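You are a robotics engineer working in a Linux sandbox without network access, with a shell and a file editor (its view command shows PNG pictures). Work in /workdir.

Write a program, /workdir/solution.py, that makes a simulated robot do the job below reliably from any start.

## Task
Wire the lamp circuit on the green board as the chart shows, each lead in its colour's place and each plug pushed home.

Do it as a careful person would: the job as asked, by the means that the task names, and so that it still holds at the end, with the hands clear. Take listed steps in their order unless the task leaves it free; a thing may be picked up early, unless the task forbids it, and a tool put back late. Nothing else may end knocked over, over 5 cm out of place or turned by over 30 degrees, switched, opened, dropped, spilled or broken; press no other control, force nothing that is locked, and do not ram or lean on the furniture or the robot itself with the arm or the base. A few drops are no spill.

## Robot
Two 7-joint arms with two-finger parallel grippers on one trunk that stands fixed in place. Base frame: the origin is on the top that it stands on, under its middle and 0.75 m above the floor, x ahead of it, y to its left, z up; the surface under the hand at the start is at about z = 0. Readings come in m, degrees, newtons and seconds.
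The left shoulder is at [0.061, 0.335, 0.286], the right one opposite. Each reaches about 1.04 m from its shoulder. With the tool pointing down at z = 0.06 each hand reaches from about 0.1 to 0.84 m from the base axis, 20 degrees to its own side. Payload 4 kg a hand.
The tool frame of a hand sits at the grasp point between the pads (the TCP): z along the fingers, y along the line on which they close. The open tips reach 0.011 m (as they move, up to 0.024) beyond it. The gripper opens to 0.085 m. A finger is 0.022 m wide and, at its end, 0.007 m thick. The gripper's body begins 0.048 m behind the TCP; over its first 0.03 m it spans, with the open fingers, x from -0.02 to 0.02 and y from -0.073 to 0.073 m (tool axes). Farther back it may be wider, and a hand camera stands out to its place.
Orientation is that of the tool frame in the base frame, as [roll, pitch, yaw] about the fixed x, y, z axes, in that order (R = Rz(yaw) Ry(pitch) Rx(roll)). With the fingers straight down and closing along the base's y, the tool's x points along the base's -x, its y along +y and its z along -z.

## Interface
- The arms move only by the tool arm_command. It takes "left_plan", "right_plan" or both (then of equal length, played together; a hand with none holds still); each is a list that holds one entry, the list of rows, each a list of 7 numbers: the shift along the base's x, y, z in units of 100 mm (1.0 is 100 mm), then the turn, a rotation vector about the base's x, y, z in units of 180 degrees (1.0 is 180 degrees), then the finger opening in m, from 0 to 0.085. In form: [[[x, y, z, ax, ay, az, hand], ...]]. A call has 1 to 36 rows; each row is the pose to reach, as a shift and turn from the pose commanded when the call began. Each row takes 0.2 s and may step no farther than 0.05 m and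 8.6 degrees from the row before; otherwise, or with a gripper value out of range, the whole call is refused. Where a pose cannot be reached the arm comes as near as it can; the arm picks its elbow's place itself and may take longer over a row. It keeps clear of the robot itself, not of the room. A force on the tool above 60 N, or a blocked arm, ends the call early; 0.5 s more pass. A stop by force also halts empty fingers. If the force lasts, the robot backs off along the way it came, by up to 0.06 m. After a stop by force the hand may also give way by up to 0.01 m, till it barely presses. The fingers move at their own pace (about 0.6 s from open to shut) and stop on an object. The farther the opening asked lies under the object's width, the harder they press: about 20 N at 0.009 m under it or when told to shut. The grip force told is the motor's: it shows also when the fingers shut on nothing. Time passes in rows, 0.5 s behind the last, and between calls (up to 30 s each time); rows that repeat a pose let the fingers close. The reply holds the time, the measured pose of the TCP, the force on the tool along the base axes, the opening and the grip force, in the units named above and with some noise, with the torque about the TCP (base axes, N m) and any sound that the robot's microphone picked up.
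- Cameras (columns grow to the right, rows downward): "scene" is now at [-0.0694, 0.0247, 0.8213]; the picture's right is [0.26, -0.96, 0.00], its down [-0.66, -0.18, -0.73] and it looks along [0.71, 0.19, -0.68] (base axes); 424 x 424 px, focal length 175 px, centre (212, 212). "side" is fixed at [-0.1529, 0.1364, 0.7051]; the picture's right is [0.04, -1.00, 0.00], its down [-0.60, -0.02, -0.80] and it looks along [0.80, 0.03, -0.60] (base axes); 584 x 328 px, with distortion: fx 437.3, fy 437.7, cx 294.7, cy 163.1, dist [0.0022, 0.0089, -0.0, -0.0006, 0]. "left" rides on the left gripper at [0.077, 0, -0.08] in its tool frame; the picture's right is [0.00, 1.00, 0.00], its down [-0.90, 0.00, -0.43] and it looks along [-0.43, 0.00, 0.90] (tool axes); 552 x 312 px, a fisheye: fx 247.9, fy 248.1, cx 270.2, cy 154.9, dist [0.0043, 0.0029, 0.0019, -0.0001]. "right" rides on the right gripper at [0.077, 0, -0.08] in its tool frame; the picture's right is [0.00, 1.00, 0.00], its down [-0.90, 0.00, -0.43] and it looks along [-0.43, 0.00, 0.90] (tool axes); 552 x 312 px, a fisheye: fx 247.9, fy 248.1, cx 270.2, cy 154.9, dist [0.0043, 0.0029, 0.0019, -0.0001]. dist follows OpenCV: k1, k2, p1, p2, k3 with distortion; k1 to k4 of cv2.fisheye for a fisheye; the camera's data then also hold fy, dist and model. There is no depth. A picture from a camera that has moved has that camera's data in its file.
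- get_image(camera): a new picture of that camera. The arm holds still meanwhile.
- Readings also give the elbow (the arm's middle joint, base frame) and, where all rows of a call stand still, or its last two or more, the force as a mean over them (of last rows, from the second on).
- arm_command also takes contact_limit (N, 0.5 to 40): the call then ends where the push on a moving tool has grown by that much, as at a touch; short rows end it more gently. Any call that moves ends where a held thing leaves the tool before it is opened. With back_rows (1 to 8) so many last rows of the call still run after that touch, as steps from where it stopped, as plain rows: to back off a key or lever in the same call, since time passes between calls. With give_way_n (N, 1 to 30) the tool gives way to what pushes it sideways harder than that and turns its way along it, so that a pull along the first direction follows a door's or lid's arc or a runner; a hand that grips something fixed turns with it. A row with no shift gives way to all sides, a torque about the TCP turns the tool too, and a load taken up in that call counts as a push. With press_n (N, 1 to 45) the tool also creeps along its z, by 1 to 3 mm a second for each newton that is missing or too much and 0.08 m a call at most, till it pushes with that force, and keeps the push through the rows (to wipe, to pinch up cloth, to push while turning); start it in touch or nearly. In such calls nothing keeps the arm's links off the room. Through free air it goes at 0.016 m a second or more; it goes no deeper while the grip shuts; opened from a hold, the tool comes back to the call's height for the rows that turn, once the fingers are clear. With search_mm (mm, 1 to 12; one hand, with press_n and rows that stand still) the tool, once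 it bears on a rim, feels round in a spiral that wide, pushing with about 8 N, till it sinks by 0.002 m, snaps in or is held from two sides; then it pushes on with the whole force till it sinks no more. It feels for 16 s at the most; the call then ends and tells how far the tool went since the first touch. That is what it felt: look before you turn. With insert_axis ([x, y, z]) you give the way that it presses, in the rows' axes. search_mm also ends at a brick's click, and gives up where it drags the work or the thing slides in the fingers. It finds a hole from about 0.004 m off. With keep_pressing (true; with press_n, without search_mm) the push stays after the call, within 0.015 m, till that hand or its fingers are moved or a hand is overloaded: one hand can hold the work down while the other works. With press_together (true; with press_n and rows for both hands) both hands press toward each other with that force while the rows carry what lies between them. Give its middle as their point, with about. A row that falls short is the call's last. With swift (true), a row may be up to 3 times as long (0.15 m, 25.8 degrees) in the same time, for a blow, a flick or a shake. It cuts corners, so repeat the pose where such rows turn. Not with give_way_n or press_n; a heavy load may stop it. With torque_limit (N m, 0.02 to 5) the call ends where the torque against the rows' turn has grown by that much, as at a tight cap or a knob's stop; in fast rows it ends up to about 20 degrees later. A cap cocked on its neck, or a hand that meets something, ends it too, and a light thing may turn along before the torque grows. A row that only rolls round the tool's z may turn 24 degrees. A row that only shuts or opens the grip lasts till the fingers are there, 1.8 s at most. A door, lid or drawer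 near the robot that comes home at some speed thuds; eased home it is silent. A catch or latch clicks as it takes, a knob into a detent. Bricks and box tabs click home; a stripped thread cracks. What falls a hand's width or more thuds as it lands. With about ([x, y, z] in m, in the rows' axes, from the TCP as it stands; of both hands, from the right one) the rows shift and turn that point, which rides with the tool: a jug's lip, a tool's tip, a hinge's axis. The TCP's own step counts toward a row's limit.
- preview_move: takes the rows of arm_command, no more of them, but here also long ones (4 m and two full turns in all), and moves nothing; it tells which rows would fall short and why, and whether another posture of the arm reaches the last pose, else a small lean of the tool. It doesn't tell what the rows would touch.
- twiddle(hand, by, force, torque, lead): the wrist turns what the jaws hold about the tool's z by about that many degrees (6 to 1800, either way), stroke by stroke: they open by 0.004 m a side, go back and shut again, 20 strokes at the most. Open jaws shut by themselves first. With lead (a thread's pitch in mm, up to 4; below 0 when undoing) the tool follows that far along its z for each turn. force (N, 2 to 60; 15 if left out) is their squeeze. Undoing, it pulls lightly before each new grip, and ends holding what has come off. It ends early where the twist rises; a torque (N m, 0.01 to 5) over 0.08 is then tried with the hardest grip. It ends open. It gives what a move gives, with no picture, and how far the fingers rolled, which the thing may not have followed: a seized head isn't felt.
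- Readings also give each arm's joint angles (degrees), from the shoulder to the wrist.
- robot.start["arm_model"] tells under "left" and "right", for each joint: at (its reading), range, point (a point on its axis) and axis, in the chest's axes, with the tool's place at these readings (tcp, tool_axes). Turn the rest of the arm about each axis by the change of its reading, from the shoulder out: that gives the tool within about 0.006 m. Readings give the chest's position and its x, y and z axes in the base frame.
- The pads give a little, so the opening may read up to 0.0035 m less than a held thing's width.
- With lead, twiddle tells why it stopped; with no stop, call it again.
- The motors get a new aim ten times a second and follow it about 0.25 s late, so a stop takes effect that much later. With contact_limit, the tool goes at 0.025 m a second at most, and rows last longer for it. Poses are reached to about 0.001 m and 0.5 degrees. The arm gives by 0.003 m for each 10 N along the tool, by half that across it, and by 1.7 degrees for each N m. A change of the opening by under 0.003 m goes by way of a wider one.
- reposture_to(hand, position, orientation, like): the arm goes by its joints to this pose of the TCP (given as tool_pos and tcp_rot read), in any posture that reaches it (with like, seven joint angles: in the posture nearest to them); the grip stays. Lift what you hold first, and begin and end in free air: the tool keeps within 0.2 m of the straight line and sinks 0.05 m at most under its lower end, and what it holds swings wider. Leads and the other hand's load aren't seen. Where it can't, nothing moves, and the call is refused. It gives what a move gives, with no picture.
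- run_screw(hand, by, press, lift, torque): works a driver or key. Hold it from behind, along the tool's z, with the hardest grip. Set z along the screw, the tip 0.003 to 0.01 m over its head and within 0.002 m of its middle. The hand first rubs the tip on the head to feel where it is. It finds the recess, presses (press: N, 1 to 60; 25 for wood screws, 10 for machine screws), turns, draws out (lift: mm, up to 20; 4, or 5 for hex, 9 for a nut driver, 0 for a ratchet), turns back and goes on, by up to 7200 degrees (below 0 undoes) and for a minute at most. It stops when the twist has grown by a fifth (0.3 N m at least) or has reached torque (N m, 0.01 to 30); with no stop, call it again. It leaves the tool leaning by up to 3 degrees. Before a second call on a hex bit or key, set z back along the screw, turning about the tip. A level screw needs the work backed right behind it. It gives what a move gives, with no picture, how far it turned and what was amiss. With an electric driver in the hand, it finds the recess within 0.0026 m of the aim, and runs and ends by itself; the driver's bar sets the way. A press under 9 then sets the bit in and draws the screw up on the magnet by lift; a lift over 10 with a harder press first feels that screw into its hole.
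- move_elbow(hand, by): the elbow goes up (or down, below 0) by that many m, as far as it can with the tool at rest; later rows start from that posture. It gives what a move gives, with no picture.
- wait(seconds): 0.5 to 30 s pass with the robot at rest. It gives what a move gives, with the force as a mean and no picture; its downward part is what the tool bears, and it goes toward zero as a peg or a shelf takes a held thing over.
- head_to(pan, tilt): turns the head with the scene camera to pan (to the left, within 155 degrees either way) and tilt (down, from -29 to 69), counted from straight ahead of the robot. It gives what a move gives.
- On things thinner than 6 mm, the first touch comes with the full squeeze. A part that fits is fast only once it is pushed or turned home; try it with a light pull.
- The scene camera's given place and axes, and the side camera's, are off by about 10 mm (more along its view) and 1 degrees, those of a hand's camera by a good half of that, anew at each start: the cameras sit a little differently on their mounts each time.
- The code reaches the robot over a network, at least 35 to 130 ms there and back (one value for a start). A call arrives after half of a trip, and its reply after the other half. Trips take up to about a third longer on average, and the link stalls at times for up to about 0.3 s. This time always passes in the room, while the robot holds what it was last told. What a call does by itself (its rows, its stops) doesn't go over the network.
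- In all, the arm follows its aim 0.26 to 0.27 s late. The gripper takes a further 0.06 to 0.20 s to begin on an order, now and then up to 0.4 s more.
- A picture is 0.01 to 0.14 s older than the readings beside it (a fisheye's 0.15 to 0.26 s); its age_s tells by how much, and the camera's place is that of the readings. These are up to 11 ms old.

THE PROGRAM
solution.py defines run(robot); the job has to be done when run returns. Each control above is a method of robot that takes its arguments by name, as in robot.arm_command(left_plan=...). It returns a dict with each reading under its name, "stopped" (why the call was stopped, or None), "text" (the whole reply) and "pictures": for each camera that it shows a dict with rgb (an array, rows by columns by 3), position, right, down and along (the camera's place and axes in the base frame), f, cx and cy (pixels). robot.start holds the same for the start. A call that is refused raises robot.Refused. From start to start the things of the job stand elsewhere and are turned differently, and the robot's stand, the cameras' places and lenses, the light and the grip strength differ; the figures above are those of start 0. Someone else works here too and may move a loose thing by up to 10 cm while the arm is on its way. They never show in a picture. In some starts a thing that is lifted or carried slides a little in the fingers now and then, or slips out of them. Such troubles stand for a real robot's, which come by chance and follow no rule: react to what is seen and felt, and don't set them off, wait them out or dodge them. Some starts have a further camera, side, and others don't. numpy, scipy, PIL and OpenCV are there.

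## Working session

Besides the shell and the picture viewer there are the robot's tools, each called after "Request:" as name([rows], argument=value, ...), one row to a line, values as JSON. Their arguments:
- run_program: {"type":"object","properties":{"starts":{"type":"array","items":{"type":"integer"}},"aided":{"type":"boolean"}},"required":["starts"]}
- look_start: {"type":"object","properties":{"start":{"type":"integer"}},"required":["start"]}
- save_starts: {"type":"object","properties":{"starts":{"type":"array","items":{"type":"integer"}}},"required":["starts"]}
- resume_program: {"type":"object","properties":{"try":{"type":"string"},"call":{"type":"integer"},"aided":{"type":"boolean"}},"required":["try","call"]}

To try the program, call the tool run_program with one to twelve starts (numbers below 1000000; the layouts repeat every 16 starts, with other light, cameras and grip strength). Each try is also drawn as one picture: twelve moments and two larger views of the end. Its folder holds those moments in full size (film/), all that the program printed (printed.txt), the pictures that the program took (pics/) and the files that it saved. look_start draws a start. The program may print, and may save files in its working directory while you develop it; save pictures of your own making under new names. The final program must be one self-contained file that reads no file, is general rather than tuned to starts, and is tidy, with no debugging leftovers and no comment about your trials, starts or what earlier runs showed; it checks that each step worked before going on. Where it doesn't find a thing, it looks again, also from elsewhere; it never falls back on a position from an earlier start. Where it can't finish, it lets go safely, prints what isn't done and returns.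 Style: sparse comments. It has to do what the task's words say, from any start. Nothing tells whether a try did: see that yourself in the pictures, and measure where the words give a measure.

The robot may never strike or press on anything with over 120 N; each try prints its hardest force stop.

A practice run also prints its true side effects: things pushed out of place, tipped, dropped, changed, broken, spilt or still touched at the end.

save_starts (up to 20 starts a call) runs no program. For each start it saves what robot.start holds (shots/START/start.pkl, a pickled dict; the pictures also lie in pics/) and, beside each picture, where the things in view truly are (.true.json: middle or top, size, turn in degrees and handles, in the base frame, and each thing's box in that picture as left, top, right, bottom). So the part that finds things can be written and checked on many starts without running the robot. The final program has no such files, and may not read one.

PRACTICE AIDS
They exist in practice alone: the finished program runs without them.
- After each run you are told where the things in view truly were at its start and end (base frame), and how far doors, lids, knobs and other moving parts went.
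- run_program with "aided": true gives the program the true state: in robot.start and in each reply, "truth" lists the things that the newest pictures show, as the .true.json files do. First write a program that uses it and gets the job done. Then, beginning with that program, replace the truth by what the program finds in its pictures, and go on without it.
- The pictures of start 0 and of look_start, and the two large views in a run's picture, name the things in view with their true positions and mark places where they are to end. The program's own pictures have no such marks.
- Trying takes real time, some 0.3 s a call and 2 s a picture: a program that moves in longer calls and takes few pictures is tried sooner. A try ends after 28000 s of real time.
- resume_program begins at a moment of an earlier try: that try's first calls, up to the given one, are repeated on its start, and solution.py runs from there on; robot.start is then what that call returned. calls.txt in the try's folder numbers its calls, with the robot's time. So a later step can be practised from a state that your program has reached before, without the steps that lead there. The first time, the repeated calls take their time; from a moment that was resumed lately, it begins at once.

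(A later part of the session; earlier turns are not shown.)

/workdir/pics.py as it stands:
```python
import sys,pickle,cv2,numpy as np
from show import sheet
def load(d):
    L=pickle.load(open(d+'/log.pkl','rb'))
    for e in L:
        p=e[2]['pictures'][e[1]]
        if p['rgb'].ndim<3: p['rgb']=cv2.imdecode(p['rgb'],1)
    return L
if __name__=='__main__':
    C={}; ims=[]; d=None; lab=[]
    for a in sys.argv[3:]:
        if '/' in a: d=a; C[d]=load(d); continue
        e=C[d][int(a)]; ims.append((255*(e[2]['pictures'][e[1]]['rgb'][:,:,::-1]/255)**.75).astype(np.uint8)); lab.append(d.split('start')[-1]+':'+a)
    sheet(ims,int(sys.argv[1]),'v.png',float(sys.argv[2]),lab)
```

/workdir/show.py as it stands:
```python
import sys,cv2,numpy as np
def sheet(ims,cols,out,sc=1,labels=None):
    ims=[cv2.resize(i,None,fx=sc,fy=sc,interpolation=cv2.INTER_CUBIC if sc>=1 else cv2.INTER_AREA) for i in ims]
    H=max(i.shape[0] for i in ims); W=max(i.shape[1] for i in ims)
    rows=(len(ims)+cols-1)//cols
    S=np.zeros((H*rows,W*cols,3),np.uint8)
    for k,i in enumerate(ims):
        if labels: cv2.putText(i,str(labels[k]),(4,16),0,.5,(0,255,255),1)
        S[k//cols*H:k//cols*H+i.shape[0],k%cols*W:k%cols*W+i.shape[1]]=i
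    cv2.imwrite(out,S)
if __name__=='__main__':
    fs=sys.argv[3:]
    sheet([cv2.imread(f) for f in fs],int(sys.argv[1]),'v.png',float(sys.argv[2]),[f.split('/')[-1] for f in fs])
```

```bash
cd /workdir && sed -n 104,182p runs/022_start45/notes.txt | cut -c1-170
```

```text
board [0.5378 0.403  0.032 ] 53.8508 0.8076 
aim 0.24 -0.71 
   #58 142.6 arm_ l  [0.6342, 0.4179, 0.0856] [-65 -40   0] F [-0.02, -0.04, -0.33] w 0.013 30.9 q [ 7 66 -3 50 35 90 48]  
   #59 pic left 20
hold 0.9 0.67 [-0.01  0.34  0.12] [0.6252 0.4353 0.066 ] 89.0403 
across [0. 0. 0.] 
board [0.538  0.4032 0.032 ] 53.8625 0.8446 
aim -0.25 -0.8 
spot -0.5 0.0 
   #60 144.2 arm_ l  [0.6348, 0.4188, 0.081] [-65 -40   0] F [0.0, 0.14, -0.13] w 0.013 31.2 q [ 7 66 -3 50 35 89 48]  
   #61 146.3 arm_ l {'contact_limit': 3.5} [0.634, 0.4193, 0.0775] [-65 -40   0] F [0.1, -0.3, 0.2] w 0.013 30.6 q [ 7 66 -3 51 35 89 48] stopped in row 8 (left hand): th
poke [-0.01  0.13 -0.56] [ 0.1 -0.3  0.2] 
   #62 147.7 arm_ l {'contact_limit': 3.5} [0.6339, 0.4188, 0.0773] [-65 -40   0] F [-0.2, 0.6, 1.4] w 0.013 31.1 q [ 7 66 -3 51 35 89 48] stopped in row 4 (left hand): t
poke [-0.15 -0.29 -0.73] [-0.2  0.6  1.4] 
   #63 149.1 arm_ l  [0.6341, 0.4186, 0.0853] [-65 -40   0] F [-0.09, -0.08, 0.07] w 0.013 30.7 q [ 7 66 -3 51 35 90 48]  
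   #64 pic left 21
hold 0.91 0.65 [-0.01 -0.22 -0.08] [0.625  0.4356 0.0658] 89.4769 
spot -1.8 -0.8 
   #65 150.7 arm_ l  [0.6329, 0.4211, 0.0816] [-65 -40   0] F [-0.02, -0.02, -0.3] w 0.013 30.1 q [ 6 66 -3 51 35 89 48]  
   #66 152.6 arm_ l {'contact_limit': 3.5} [0.6332, 0.4212, 0.0782] [-65 -40   0] F [0.4, -0.1, 0.7] w 0.013 30.5 q [ 6 66 -3 51 35 89 48] stopped in row 7 (left hand): t
poke [0.51 0.92 0.21] [ 0.4 -0.1  0.7] 
   #67 154.1 arm_ l {'contact_limit': 3.5} [0.6333, 0.421, 0.0781] [-65 -40   0] F [-1.4, -1.1, 1.4] w 0.013 31.0 q [ 6 66 -3 51 35 89 48] stopped in row 5 (left hand): t
poke [0.61 0.72 0.11] [-1.4 -1.1  1.4] 
   #68 155.4 arm_ l  [0.6322, 0.4205, 0.086] [-65 -40   0] F [-0.12, -0.05, -0.12] w 0.013 30.9 q [ 7 65 -3 51 35 89 48]  
   #69 pic left 22
hold 0.89 0.65 [-0.01  0.17  0.05] [0.6232 0.4375 0.0664] 89.2659 
spot -1.8 0.8 
   #70 157.1 arm_ l  [0.6339, 0.4209, 0.0822] [-65 -40   0] F [0.01, 0.16, 0.06] w 0.013 30.5 q [ 6 66 -3 51 35 89 48]  
   #71 159.1 arm_ l {'contact_limit': 3.5} [0.6356, 0.421, 0.0782] [-65 -40   0] F [-1.6, -0.1, 0.3] w 0.013 31.0 q [ 6 66 -3 50 35 89 48] stopped in row 7 (left hand): t
poke [ 1.65 -0.    0.06] [-1.6 -0.1  0.3] 
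   #72 160.4 arm_ l {'contact_limit': 3.5} [0.6349, 0.4207, 0.0784] [-65 -40   0] F [1.0, -0.7, 1.3] w 0.013 30.6 q [ 7 66 -3 50 35 89 48] stopped in row 4 (left hand): t
poke [ 0.95 -0.3   0.26] [ 1.  -0.7  1.3] 
   #73 161.8 arm_ l  [0.6345, 0.4211, 0.0866] [-65 -40   0] F [0.25, 0.1, -0.4] w 0.013 31.5 q [ 6 66 -3 50 35 89 48]  
   #74 pic left 23
hold 0.89 0.65 [ 0.    0.02 -0.14] [0.6255 0.4386 0.0674] 88.9321 
spot 0.8 -0.8 
   #75 163.3 arm_ l  [0.6334, 0.4171, 0.0806] [-65 -40   0] F [-0.23, -0.02, -0.11] w 0.013 30.5 q [ 7 66 -3 51 35 89 48]  
   #76 165.2 arm_ l {'contact_limit': 3.5} [0.6344, 0.4175, 0.0783] [-65 -40   0] F [-0.8, -0.2, 0.9] w 0.013 31.2 q [ 7 66 -3 50 35 89 48] stopped in row 7 (left hand): 
poke [ 0.52 -0.05  0.61] [-0.8 -0.2  0.9] 
   #77 166.8 arm_ l {'contact_limit': 3.5} [0.6334, 0.4184, 0.0773] [-65 -40   0] F [-1.0, 0.9, 0.7] w 0.013 30.7 q [ 7 66 -3 51 35 89 48] stopped in row 5 (left hand): t
poke [-0.51  0.92 -0.36] [-1.   0.9  0.7] 
   #78 168.1 arm_ l {'contact_limit': 3.5} [0.6335, 0.4179, 0.0772] [-65 -40   0] F [-0.8, 1.0, 0.6] w 0.013 30.9 q [ 7 66 -3 50 35 89 48] stopped in row 4 (left hand): t
poke [-0.55  0.62 -0.35] [-0.8  1.   0.6] 
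   #79 169.5 arm_ l  [0.6338, 0.4174, 0.0851] [-65 -40   0] F [0.01, -0.14, 0.04] w 0.013 30.2 q [ 7 66 -3 50 35 90 48]  
   #80 pic left 24
hold 0.86 0.65 [-0.   -0.04  0.14] [0.6248 0.4349 0.0658] 89.1198 
spot 0.8 0.8 
   #81 171.0 arm_ l  [0.6346, 0.4175, 0.0814] [-65 -40   0] F [-0.02, 0.04, -0.51] w 0.013 30.7 q [ 7 66 -3 50 35 90 48]  
   #82 172.9 arm_ l {'contact_limit': 3.5} [0.6345, 0.4175, 0.078] [-65 -40   0] F [0.1, 0.6, 1.1] w 0.013 30.6 q [ 7 66 -3 50 35 89 48] stopped in row 7 (left hand): the
poke [-0.81 -0.44  0.28] [0.1 0.6 1.1] 
   #83 174.4 arm_ l {'contact_limit': 3.5} [0.6361, 0.4174, 0.0784] [-65 -40   0] F [0.0, 0.4, 1.7] w 0.013 30.5 q [ 7 67 -2 50 35 90 48] stopped in row 5 (left hand): th
poke [ 0.79 -0.54  0.68] [0.  0.4 1.7] 
   #84 175.8 arm_ l  [0.6352, 0.4169, 0.086] [-65 -40   0] F [0.15, -0.21, 0.01] w 0.013 30.8 q [ 7 66 -3 50 35 90 48]  
   #85 pic left 25
hold 0.89 0.63 [ 0.    0.05 -0.12] [0.6258 0.4343 0.067 ] 89.2273 
spot -0.5 -1.5 
   #86 177.3 arm_ l  [0.6315, 0.418, 0.0801] [-65 -40   0] F [-0.22, -0.23, -0.21] w 0.013 31.0 q [ 7 66 -3 51 35 89 48]  
   #87 179.5 arm_ l {'contact_limit': 3.5} [0.6327, 0.4188, 0.0738] [-65 -40   0] F [0.3, -0.2, 0.9] w 0.013 31.0 q [ 7 66 -2 51 35 88 47] stopped in row 8 (left hand): t
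poke [-0.23  0.49 -3.74] [ 0.3 -0.2  0.9] 
   #88 183.7 arm_ l {'contact_limit': 15} [0.6332, 0.4186, 0.064] [-65 -41   0] F [-2.71, -0.36, 13.96] w 0.013 31.1 q [ 7 68 -2 51 35 88 47]  {'heard': 'snap'}
pressed [-2.71 -0.36 13.96] snap 
   #89 185.0 arm_ l  [0.6329, 0.4189, 0.0642] [-65 -40   0] F [2.87, 1.28, -0.58] w 0.013 31.0 q [ 7 67 -2 51 35 87 47]  
front [-1.4032  0.4977  0.6613] 
   #90 186.6 arm_ l  [0.6326, 0.4183, 0.0652] [-65 -40   0] F [1.1, 0.3, -0.14] w 0.0256 0.1 q [ 7 67 -2 51 35 88 47]  
   #91 188.6 arm_ l  [0.6443, 0.3949, 0.0947] [-65 -40   0] F [0.09, -0.08, 0.18] w 0.0256 0.0 q [ 9 68 -2 44 34 94 49]  
   #92 190.9 arm_ l  [0.6452, 0.3942, 0.1811] [-65 -15   0] F [0.11, -0.23, -0.29] w 0.0256 0.0 q [ -4  49 -12  57  23  82  56]  
   #93 193.4 arm_ l  [0.6745, 0.302, 0.3092] [-36   3   0] F [0.06, 0.25, 0.28] w 0.0853 0.0 q [ -3  44 -13  41   7  93  30]  
   #94 pic left 26
board [0.5384 0.4024 0.032 ] 53.7636 0.9506 
  seen red 0.98 [ 0.052 -0.185 -0.026] -4 
  seen red 0.85 [-0.377 -0.153 -0.026] 176 
  seen blue 0.96 [ 0.133 -0.184 -0.026] -9 
  seen blue 0.89 [-0.293 -0.121 -0.026] 171 
== take red [-0.377 -0.153 -0.026] to + 
   #95 200.1 arm_ l  [0.5642, -0.0159, 0.0998] [-130   28    0] F [-0.23, 0.05, 0.09] w 0.0399 0.2 q [  6  65 -41  56   9  73  98]  
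   #96 pic left 27
  seen red 1.0 [-0.372 -0.153 -0.026] 176 
   #97 202.8 arm_ l  [0.4422, 0.0925, 0.0786] [-130   28    0] F [-0.21, 0.12, 0.04] w 0.0399 0.1 q [-12  53 -45  95  10  52 101]  
   #98 pic left 28
```

```bash
cd /workdir && cat aims.py; grep -E "^(== take|spot|poke|aim|pressed|front|hold|!!|survey|across|freed)" runs/022_start56/notes.txt | cut -c1-110 | sed -n 1,150p
```

```text
import glob,re,numpy as np
R=[]
for f in glob.glob('runs/01[0136]_*/notes.txt')+glob.glob('runs/02*/notes.txt'):
    N=open(f).read().split('\n')
    for a,b in zip(N,N[1:]):
        if b.startswith('aim') and a.startswith('board'):
            R.append((float(a.split()[-1]),*map(float,b.split()[1:3]),f))
A=np.array([r[:3] for r in R])
for lo,hi in ((0,.5),(.5,.6),(.6,.7),(.7,.8),(.8,.9),(.9,1.1)):
    s=A[(A[:,0]>=lo)&(A[:,0]<hi)]
    if len(s): print(lo,hi,len(s),'across',np.percentile(abs(s[:,1]),[50,95,100]).round(2),'along',np.percentile(s[:,2],[0,5,50,95,100]).round(2))
print([r for r in R if abs(r[2])>2.2 or abs(r[1])>1.5])
H=[]
for f in glob.glob('runs/01[0136]_*/notes.txt')+glob.glob('runs/02*/notes.txt'):
    for l in open(f):
        if l.startswith('hold'): H.append([float(x) for x in l.split()[1:3]])
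H=np.array(H); print(len(H),np.percentile(H,[0,.5,1,2,5,50],axis=0))
survey [0.5348 0.4642 0.032 ] 51.7243 [ 0.0072  0.0003  0.0003 -0.0078  0.0128 -0.0134] [(array([ 0.04, -0.27,
== take yellow [-0.279 -0.029 -0.026] to B 
hold 0.9 0.65 [-0.    0.27 -0.08] [0.3964 0.2358 0.0376] 0.0036 
freed 0.0844 [-0.09  0.29 -0.15] 
hold 0.91 0.87 [-0.02 -0.51  3.99] [0.5662 0.1408 0.0229] -0.0073 
hold 0.97 0.67 [-0.02  0.19 -0.21] [0.5918 0.3861 0.1235] 89.2143 
aim -0.43 -0.55 
hold 0.93 0.74 [-0.02 -0.28 -0.21] [0.5931 0.4136 0.0812] 88.4563 
aim 0.17 -0.59 
hold 0.91 0.76 [-0.02 -0.35  0.04] [0.598  0.4466 0.0658] 88.7613 
across [0. 0. 0.] 
aim -0.17 -0.69 
spot -0.5 0.0 
poke [0.11 0.42 1.79] [-0.1  0.3  0. ] 
poke [ 0.09 -0.15  1.72] [-0.4 -0.5  1.5] 
hold 0.94 0.72 [-0.02  0.18  0.23] [0.5975 0.4466 0.0675] 88.5122 
spot -1.8 -0.8 
poke [-0.11 -0.23  1.63] [-0.3  0.   1.1] 
poke [0.07 0.07 1.63] [-1.   0.4  0.6] 
hold 0.89 0.7 [-0.02  0.06  0.05] [0.597  0.4501 0.0679] 88.8479 
spot -1.8 0.8 
poke [0.44 0.22 1.68] [0.7 0.6 0.6] 
poke [0.34 0.26 1.68] [ 0.2 -0.9  1.1] 
hold 0.91 0.67 [-0.02 -0.08 -0.28] [0.5979 0.4473 0.069 ] 88.9125 
spot 0.8 -0.8 
poke [-0.58  0.09  1.49] [-0.3  1.1  1. ] 
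poke [-0.2  -0.02  1.39] [-0.3 -0.1  0.1] 
hold 0.89 0.63 [-0.01  0.07 -0.02] [0.597  0.4463 0.0684] 89.2 
spot 0.8 0.8 
poke [0.73 0.6  1.57] [0.3 0.3 0.3] 
poke [ 0.68 -0.03  1.43] [ 0.2 -0.1  2.4] 
hold 0.94 0.65 [-0.01  0.42  0.15] [0.599  0.4465 0.0675] 89.4954 
spot -0.5 -1.5 
poke [-0.26 -0.22  1.45] [-0.4  0.7  1.4] 
poke [-0.66 -0.12  1.45] [-0.8  0.4  0.8] 
hold 0.89 0.65 [-0.02 -0.24 -0.07] [0.5958 0.4484 0.0676] 88.9484 
spot -0.5 1.5 
poke [-0.28 -0.58  1.52] [-0.1 -0.2  0.2] 
poke [-0.26 -0.67  1.52] [-0.9 -0.1 -0.1] 
hold 0.89 0.67 [-0.02 -0.02  0.02] [0.5994 0.4479 0.0688] 89.0424 
spot -3.1 0.0 
poke [1.08 0.49 1.57] [0.1 0.  0.6] 
poke [-0.05 -0.35  1.4 ] [-0.3 -1.   0.2] 
hold 0.87 0.67 [-0.02  0.18  0.  ] [0.5974 0.4519 0.0684] 89.7131 
spot 2.1 0.0 
poke [0.56 1.17 1.38] [-0.6  0.2  1.2] 
poke [ 0.46 -0.03  1.58] [-0.3  0.5  1.6] 
hold 0.88 0.65 [-0.02  0.11  0.12] [0.5977 0.4455 0.068 ] 89.7475 
spot -3.1 -1.5 
poke [ 0.07 -0.21  1.46] [0.2 0.3 0.1] 
poke [ 0.17 -0.21  1.46] [0.4 0.6 0.4] 
hold 0.9 0.65 [-0.02 -0.22 -0.  ] [0.5969 0.4498 0.0673] 89.4568 
spot -3.1 1.5 
poke [-0.3   0.94  1.27] [-1.2  0.7  1. ] 
poke [-0.1   0.04  1.27] [ 0.  -0.2  0.9] 
hold 0.9 0.7 [-0.02  0.19  0.03] [0.6003 0.4498 0.0667] 89.6393 
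spot 2.1 -1.5 
poke [-0.19  0.99  1.37] [0.2 0.1 0.8] 
poke [-0.09  0.5   1.33] [-0.1  0.5  0.8] 
hold 0.9 0.7 [-0.02  0.02 -0.06] [0.5966 0.4439 0.0672] 89.7204 
spot 2.1 1.5 
poke [-0.03 -0.02  1.6 ] [-0.9  0.4  0.2] 
poke [-0.03 -0.02  1.6 ] [0.1 0.5 2.1] 
hold 0.89 0.67 [-0.02 -0.13 -0.09] [0.599  0.4443 0.0675] 89.7147 
spot -1.8 -2.3 
poke [0.38 0.06 1.22] [0.5 0.2 0.3] 
poke [ 0.3  -0.13  1.19] [0.8 0.1 1. ] 
hold 0.88 0.65 [-0.02  0.06  0.01] [0.5957 0.4487 0.0683] 89.7818 
spot -1.8 2.3 
poke [-0.28  0.39  1.38] [ 0.3 -0.5  0.7] 
poke [-0.17  0.38  1.41] [-0.1  0.1  1.6] 
hold 0.93 0.72 [-0.02  0.17  0.12] [0.6001 0.4478 0.0664] 89.7959 
spot 0.8 -2.3 
poke [ 0.35 -0.17  1.56] [0.2 0.2 0.9] 
poke [ 0.05 -0.37  1.56] [0.3 0.2 1.2] 
hold 0.9 0.7 [-0.02 -0.18  0.03] [0.5954 0.4471 0.0677] 89.6599 
spot 0.8 2.3 
poke [-0.18 -0.59  1.43] [ 0.8 -0.6  0.6] 
poke [-0.17 -0.6   1.46] [ 0.4 -0.1  1.6] 
hold 0.89 0.72 [-0.02  0.05  0.02] [0.6006 0.4461 0.0683] 89.7605 
spot -4.4 -0.8 
poke [0.29 1.48 1.54] [ 0.5 -0.1  0.7] 
poke [ 0.35 -0.19  1.31] [ 0.3 -0.4  0.3] 
hold 0.89 0.7 [-0.02  0.1  -0.07] [0.5995 0.4519 0.068 ] 89.7837 
spot -4.4 0.8 
poke [0.23 0.66 1.48] [0.4 0.2 1.4] 
poke [-0.15 -0.35  1.41] [-0.7  0.7  0.9] 
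hold 0.87 0.65 [-0.02 -0.07  0.03] [0.6    0.4508 0.0681] 89.8163 
spot 3.4 -0.8 
poke [1.29 0.   1.35] [-0.1 -0.4  0.3] 
poke [ 0.79 -0.4   1.25] [-0.5 -1.   1.6] 
hold 0.89 0.76 [-0.02  0.02  0.11] [0.5973 0.444  0.0683] 89.8044 
spot 3.4 0.8 
poke [-0.89 -0.26  1.17] [ 0.8 -1.2  0.4] 
poke [-0.5   0.65  1.34] [0.  0.2 0.7] 
hold 0.89 0.74 [-0.02  0.15 -0.15] [0.5979 0.4438 0.0665] 89.7238 
!! Trying again: the pin did not find socket B.
== take yellow [-0.281 -0.029 -0.026] to B 
hold 0.76 0.61 [-0.    0.02  0.45] [0.4003 0.2291 0.0409] 19.0029 
freed 0.0867 [ 0.   -0.05 -0.09] 
hold 0.97 0.89 [-0.01  0.06  0.07] [0.5629 0.1429 0.0139] 18.8039 
hold 0.81 0.67 [-0.   -0.14  0.08] [0.5946 0.3873 0.1244] 89.6405 
aim 0.14 -0.12 
hold 0.82 0.61 [-0.    0.02 -0.15] [0.5952 0.4126 0.0804] 89.462 
aim 0.23 0.04 
hold 0.85 0.7 [-0.   -0.16 -0.11] [0.5988 0.4479 0.0678] 89.4758 
across [0. 0. 0.] 
aim 0.15 -0.22 
spot -0.5 0.0 
poke [ 0.56 -0.11 -3.21] [-0.43 -1.61  2.19] 
pressed [-4.   -3.06 14.2 ] snap 
front [ 0.7332 -0.1416  1.2524] 
== take yellow [ 0.113 -0.232 -0.026] to C 
hold 0.78 0.76 [ 0.    0.01 -0.11] [0.7786 0.4102 0.0377] 0.0023 
hold 0.7 0.63 [ 0.   -0.27 -0.07] [0.6529 0.4436 0.1244] 88.9722 
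aim -0.03 -0.51 
hold 0.73 0.63 [ 0.   -0.01 -0.05] [0.6401 0.4656 0.0808] 88.9078 
aim 0.01 -0.16 
hold 0.81 0.74 [ 0.   -0.12 -0.  ] [0.6229 0.4944 0.0654] 89.1337 
across [0. 0. 0.] 
aim -0.0 0.15 
spot -0.5 0.0 
poke [ 0.56 -0.11 -2.84] [0.62 0.07 1.93] 
pressed [-3.03 -2.18 14.42] snap 
front [0.2616 0.4894 0.3352] 
== take red [ 0.194 -0.282 -0.026] to A 
hold 0.9 0.74 [0.01 0.1  0.  ] [0.8675 0.4338 0.0351] 0.107 
hold 0.85 0.7 [ 0.   -0.47 -0.29] [0.557  0.3399 0.1239] 89.2447 
aim 0.2 -0.35 
hold 0.8 0.74 [ 0.   -0.31  0.01] [0.5593 0.3649 0.0803] 88.8716 
aim 0.3 -0.09 
hold 0.89 0.7 [-0.01  0.35 -0.06] [0.5601 0.3993 0.0667] 89.1975 
across [0. 0. 0.] 
aim 0.06 -0.02 
spot -0.5 0.0 
poke [ 0.23 -0.16 -3.37] [ 2.   -1.43  2.66] 
pressed [-3.53 -1.96 15.13] snap 
front [0.3806 0.14   0.7864] 
== take red [-0.274 -0.235 -0.026] to + 
hold 0.89 0.87 [ 0.   -0.18  0.37] [0.5511 0.115  0.0367] 0.0018 
hold 0.85 0.7 [ 0.   -0.31 -0.41] [0.4573 0.2905 0.1234] 89.3434 
aim -0.16 -1.3 
hold 0.91 0.65 [-0.    0.29  0.26] [0.4592 0.3163 0.0787] 89.0456 
aim 0.03 -1.18 
hold 0.87 0.7 [-0.   -0.14  0.01] [0.4604 0.3505 0.0657] 89.3451 
across [0. 0. 0.] 
aim -0.08 -1.08 
spot -0.5 0.0 
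poke [ 0.13  0.25 -2.62] [-0.12 -0.34  1.6 ] 
pressed [-0.2  0.8  0.7] snap 
```

```bash
cd /workdir && sed -n 28,75p runs/022_start56/notes.txt | cut -c1-170; grep -n "pic left" runs/022_start56/notes.txt | sed -n 30,45p
```

```text
   #18 pic left 6
  seen yellow 1.0 [-0.275 -0.029 -0.026] 153 
   #19 64.5 arm_ l  [0.4192, 0.3003, 0.0777] [-155   28    0] F [-0.04, -0.02, 0.39] w 0.0395 0.0 q [-33  56 -52  95  26  71 128]  
   #20 pic left 7
measured 1.0 1.0 [0.389  0.2307 0.0073] -0.0688 
grasp (0.5, array([0.404 , 0.2386, 0.0258]), (-152.3842560668622, 45.0), 0.03) False 
   #21 66.8 arm_ l  [0.4026, 0.239, 0.0765] [-153   45    0] F [0.11, -0.03, -0.03] w 0.0296 0.0 q [-28  67 -52  86  17  82 128]  
   #22 68.6 arm_ l  [0.4045, 0.239, 0.0428] [-152   45    0] F [0.14, 0.16, -0.34] w 0.0296 0.0 q [-28  70 -50  86  19  78 128]  
   #23 pic left 8
again [-0.5532  0.3102  0.0047] 1.0 
   #24 70.8 arm_ l  [0.4035, 0.2395, 0.0245] [-152   45    0] F [0.23, 0.18, 0.41] w 0.0296 0.1 q [-27  71 -50  86  20  77 128]  
   #25 72.6 arm_ l  [0.4038, 0.2394, 0.0249] [-152   45    0] F [-0.43, 0.31, 1.52] w 0.013 31.6 q [-27  71 -50  86  20  77 128]  
   #26 74.3 arm_ l  [0.4124, 0.2448, 0.0561] [-152   45    0] F [-0.1, 0.16, 0.05] w 0.013 31.3 q [-28  69 -51  84  19  81 128]  
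   #27 pic left 9
hold 0.9 0.65 [-0.    0.27 -0.08] [0.3964 0.2358 0.0376] 0.0036 
   #28 83.1 arm_ l {'contact_limit': 12} [0.5724, 0.1623, 0.0409] [-108   45    0] F [-0.09, 0.29, -0.15] w 0.013 32.0 q [-27  72 -48  76   4  58 105]  
freed 0.0844 [-0.09  0.29 -0.15] 
   #29 pic left 10
hold 0.91 0.87 [-0.02 -0.51  3.99] [0.5662 0.1408 0.0229] -0.0073 
   #30 94.4 arm_ l {'contact_limit': 3.5} [0.5899, 0.3679, 0.1454] [-95 -45   0] F [-0.05, -0.23, 0.28] w 0.013 31.4 q [16 47 -5 85 50 72 48]  
   #31 pic left 11
hold 0.97 0.67 [-0.02  0.19 -0.21] [0.5918 0.3861 0.1235] 89.2143 
board [0.5355 0.4647 0.032 ] 51.9623 0.9755 
aim -0.43 -0.55 
   #32 96.6 arm_ l  [0.5912, 0.3951, 0.1023] [-95 -45   0] F [0.06, 0.19, -0.09] w 0.013 32.1 q [14 50 -4 88 53 66 45]  
   #33 pic left 12
hold 0.93 0.74 [-0.02 -0.28 -0.21] [0.5931 0.4136 0.0812] 88.4563 
board [0.5353 0.4647 0.032 ] 52.017 0.8156 
aim 0.17 -0.59 
   #34 98.6 arm_ l  [0.5957, 0.4281, 0.087] [-95 -45   0] F [-0.29, 0.05, -0.16] w 0.013 31.8 q [12 52 -2 88 55 63 45]  
   #35 pic left 13
hold 0.91 0.76 [-0.02 -0.35  0.04] [0.598  0.4466 0.0658] 88.7613 
across [0. 0. 0.] 
board [0.5355 0.4649 0.032 ] 51.9459 0.7755 
aim -0.17 -0.69 
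spot -0.5 0.0 
   #36 100.2 arm_ l  [0.5958, 0.428, 0.0837] [-95 -45   0] F [0.01, 0.34, -0.49] w 0.013 31.7 q [12 52 -2 88 55 63 45]  
   #37 102.0 arm_ l {'contact_limit': 3.5} [0.5954, 0.4292, 0.0815] [-95 -45   0] F [-0.1, 0.3, 0.0] w 0.013 32.2 q [12 52 -2 89 55 62 45] stopped in row 6 (left hand): t
poke [0.11 0.42 1.79] [-0.1  0.3  0. ] 
   #38 103.4 arm_ l {'contact_limit': 3.5} [0.5953, 0.4283, 0.0813] [-95 -46   0] F [-0.4, -0.5, 1.5] w 0.013 32.0 q [12 53 -2 89 55 62 44] stopped in row 4 (left hand): 
poke [ 0.09 -0.15  1.72] [-0.4 -0.5  1.5] 
   #39 104.8 arm_ l  [0.5949, 0.4279, 0.0889] [-95 -45   0] F [0.02, -0.26, 0.24] w 0.013 31.8 q [12 52 -2 89 55 63 45]  
   #40 pic left 14
hold 0.94 0.72 [-0.02  0.18  0.23] [0.5975 0.4466 0.0675] 88.5122 
spot -1.8 -0.8 
   #41 106.3 arm_ l  [0.594, 0.4295, 0.0831] [-95 -45   0] F [0.12, 0.12, -0.48] w 0.013 31.3 q [12 52 -2 89 55 62 44]  
   #42 107.8 arm_ l {'contact_limit': 3.5} [0.5942, 0.4298, 0.0815] [-95 -45   0] F [-0.3, 0.0, 1.1] w 0.013 31.9 q [12 52 -2 89 55 62 44] stopped in row 5 (left hand): t
poke [-0.11 -0.23  1.63] [-0.3  0.   1.1] 
205:   #115 pic left 29
214:   #120 pic left 30
223:   #125 pic left 31
232:   #130 pic left 32
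241:   #135 pic left 33
250:   #140 pic left 34
259:   #147 pic left 35
270:   #150 pic left 36
276:   #152 pic left 37
281:   #155 pic left 38
286:   #159 pic left 39
290:   #161 pic left 40
293:   #163 pic left 41
298:   #165 pic left 42
303:   #167 pic left 43
320:   #176 pic left 44
```

```bash
cd /workdir && python3 pics.py 3 1.4 runs/022_start56 8 9 10 11 12 13 14 20 34
```

```text
(no output)
```

View /workdir/v.png

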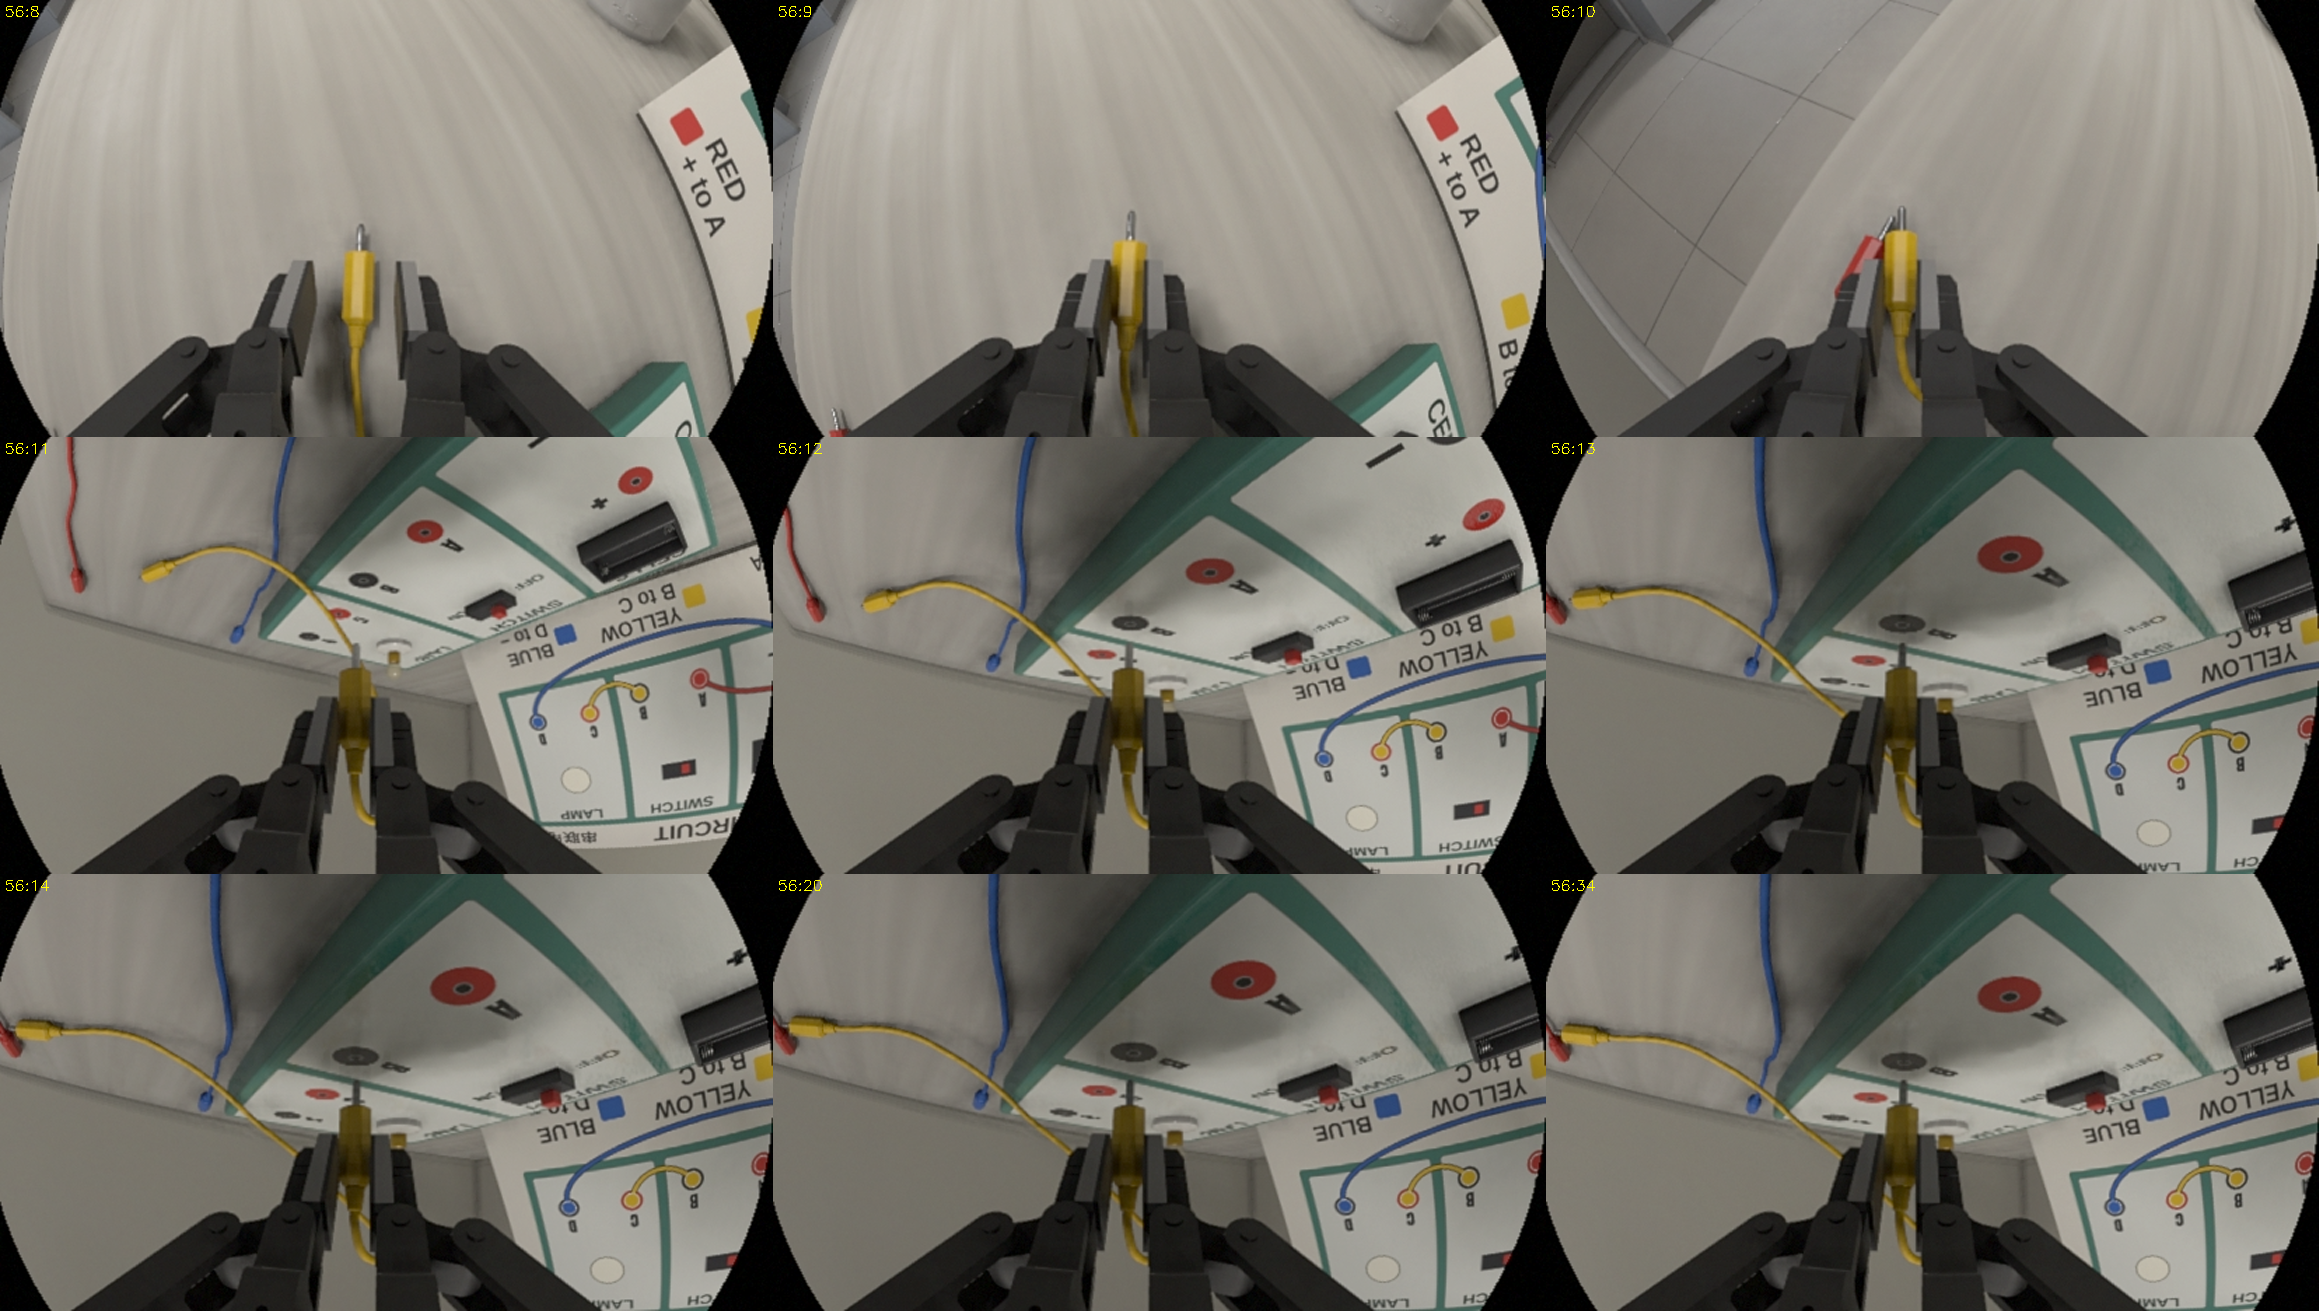

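```bash
cd /workdir && sed -n 250,300p runs/022_start56/notes.txt | cut -c1-170; python3 pics.py 3 1.4 runs/022_start56 35 36 37 38 39 40 41 42 43
```

```text
   #140 pic left 34
hold 0.89 0.74 [-0.02  0.15 -0.15] [0.5979 0.4438 0.0665] 89.7238 
!! Trying again: the pin did not find socket B.
   #141 236.7 arm_ l {'contact_limit': 8} [0.4039, 0.2385, 0.0636] [-152   45    0] F [0.0, 0.15, -0.22] w 0.013 31.5 q [-26  65 -46  86  14  79 131]  
   #142 239.7 arm_ l {'contact_limit': 8} [0.4042, 0.2389, 0.029] [-152   45    0] F [-0.18, -0.11, 3.77] w 0.013 31.8 q [-25  69 -45  86  16  76 132]  
   #143 241.3 arm_ l  [0.4048, 0.2393, 0.0281] [-152   45    0] F [-0.35, -0.45, 0.57] w 0.0267 0.1 q [-25  69 -45  86  16  76 132]  
   #144 243.3 arm_ l  [0.4297, 0.2525, 0.0581] [-152   45    0] F [-0.14, 0.05, -0.05] w 0.0267 0.1 q [-25  67 -46  80  15  83 133]  
   #145 245.7 arm_ l  [0.4295, 0.2525, 0.1813] [-152   15    0] F [0.13, -0.1, 0.08] w 0.0267 0.1 q [-28  37 -52  98  18  70 124]  
   #146 250.7 arm_ l  [0.6676, 0.3587, 0.3118] [-38   3   0] F [-0.06, 0.07, 0.4] w 0.0852 0.0 q [-10  43 -17  43  10  93  36]  
   #147 pic left 35
board [0.5359 0.4645 0.032 ] 52.0467 0.963 
  seen red 0.93 [ 0.194 -0.282 -0.026] -7 
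  seen red 0.93 [-0.236 -0.24  -0.026] 178 
  seen yellow 0.98 [ 0.077 -0.208 -0.026] -27 
  seen yellow 0.9 [-0.281 -0.029 -0.026] 143 
  seen blue 0.97 [-0.183 -0.146 -0.026] 178 
  seen blue 0.92 [ 0.243 -0.1   -0.026] 3 
== take yellow [-0.281 -0.029 -0.026] to B 
   #148 258.3 arm_ l  [0.4757, 0.1372, 0.125] [-165   22    0] F [0.5, 1.6, -1.0] w 0.0403 0.1 q [ -7  54 -48  79  21  77 125]  
   #149 259.7 arm_ l  [0.4751, 0.1373, 0.0971] [-165   28    0] F [-0.24, 0.13, 0.21] w 0.0403 0.1 q [ -7  60 -47  75  20  80 128]  
   #150 pic left 36
  seen yellow 1.0 [-0.278 -0.03  -0.026] 153 
  seen yellow 0.66 [-0.152 -0.015 -0.026] 13 
  seen yellow 0.63 [-0.173 -0.037  0.006] 13 
  seen yellow 0.62 [-0.14  -0.074  0.006] -57 
   #151 262.5 arm_ l  [0.4208, 0.2971, 0.0794] [-155   28    0] F [0.18, 0.55, 0.1] w 0.0403 0.0 q [-30  53 -46  95  21  70 133]  
   #152 pic left 37
measured 0.97 0.99 [0.3917 0.2265 0.0113] 19.0053 
grasp (0.0, array([0.4033, 0.2295, 0.0345]), (-165.2867162949945, 30.99468863758536), 0.03) False 
   #153 264.6 arm_ l  [0.4028, 0.2313, 0.0849] [-165   31    0] F [0.1, -0.2, -0.11] w 0.0304 0.0 q [-21  55 -48  94  21  73 132]  
   #154 266.4 arm_ l  [0.4017, 0.2297, 0.0522] [-165   31    0] F [-0.08, 0.11, -0.04] w 0.0304 0.1 q [-20  58 -47  94  23  69 132]  
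   #155 pic left 38
again [-0.1337  0.1987 -0.0224] 1.0 
   #156 268.5 arm_ l  [0.4032, 0.2306, 0.0341] [-165   31    0] F [-0.12, 0.27, 0.15] w 0.0304 0.0 q [-20  60 -46  94  24  68 132]  
   #157 270.1 arm_ l  [0.4033, 0.2305, 0.0341] [-166   31    0] F [0.09, 0.05, 0.06] w 0.0128 32.5 q [-19  60 -46  94  24  68 132]  
   #158 271.9 arm_ l  [0.4136, 0.233, 0.0644] [-166   31    0] F [-0.08, 0.21, 0.23] w 0.0128 31.5 q [-20  58 -47  92  23  72 133]  
   #159 pic left 39
hold 0.76 0.61 [-0.    0.02  0.45] [0.4003 0.2291 0.0409] 19.0029 
   #160 280.7 arm_ l {'contact_limit': 12} [0.5697, 0.1552, 0.0376] [-120   31    0] F [0.0, -0.05, -0.09] w 0.0128 31.4 q [-15  65 -41  72   9  63 107]  
freed 0.0867 [ 0.   -0.05 -0.09] 
   #161 pic left 40
hold 0.97 0.89 [-0.01  0.06  0.07] [0.5629 0.1429 0.0139] 18.8039 
   #162 292.3 arm_ l {'contact_limit': 3.5} [0.5926, 0.3692, 0.1452] [-95 -40   0] F [-0.33, 0.04, -0.16] w 0.0128 31.5 q [15 45 -4 85 46 69 53]  
   #163 pic left 41
hold 0.81 0.67 [-0.   -0.14  0.08] [0.5946 0.3873 0.1244] 89.6405 
board [0.5358 0.4646 0.032 ] 52.0208 0.9861 
aim 0.14 -0.12 
   #164 294.6 arm_ l  [0.5933, 0.3947, 0.1007] [-95 -40   0] F [-0.04, -0.1, -0.17] w 0.0128 31.8 q [13 49 -2 88 48 62 50]  
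   #165 pic left 42
hold 0.82 0.61 [-0.    0.02 -0.15] [0.5952 0.4126 0.0804] 89.462 
board [0.5355 0.4645 0.032 ] 51.9757 0.8373 
```

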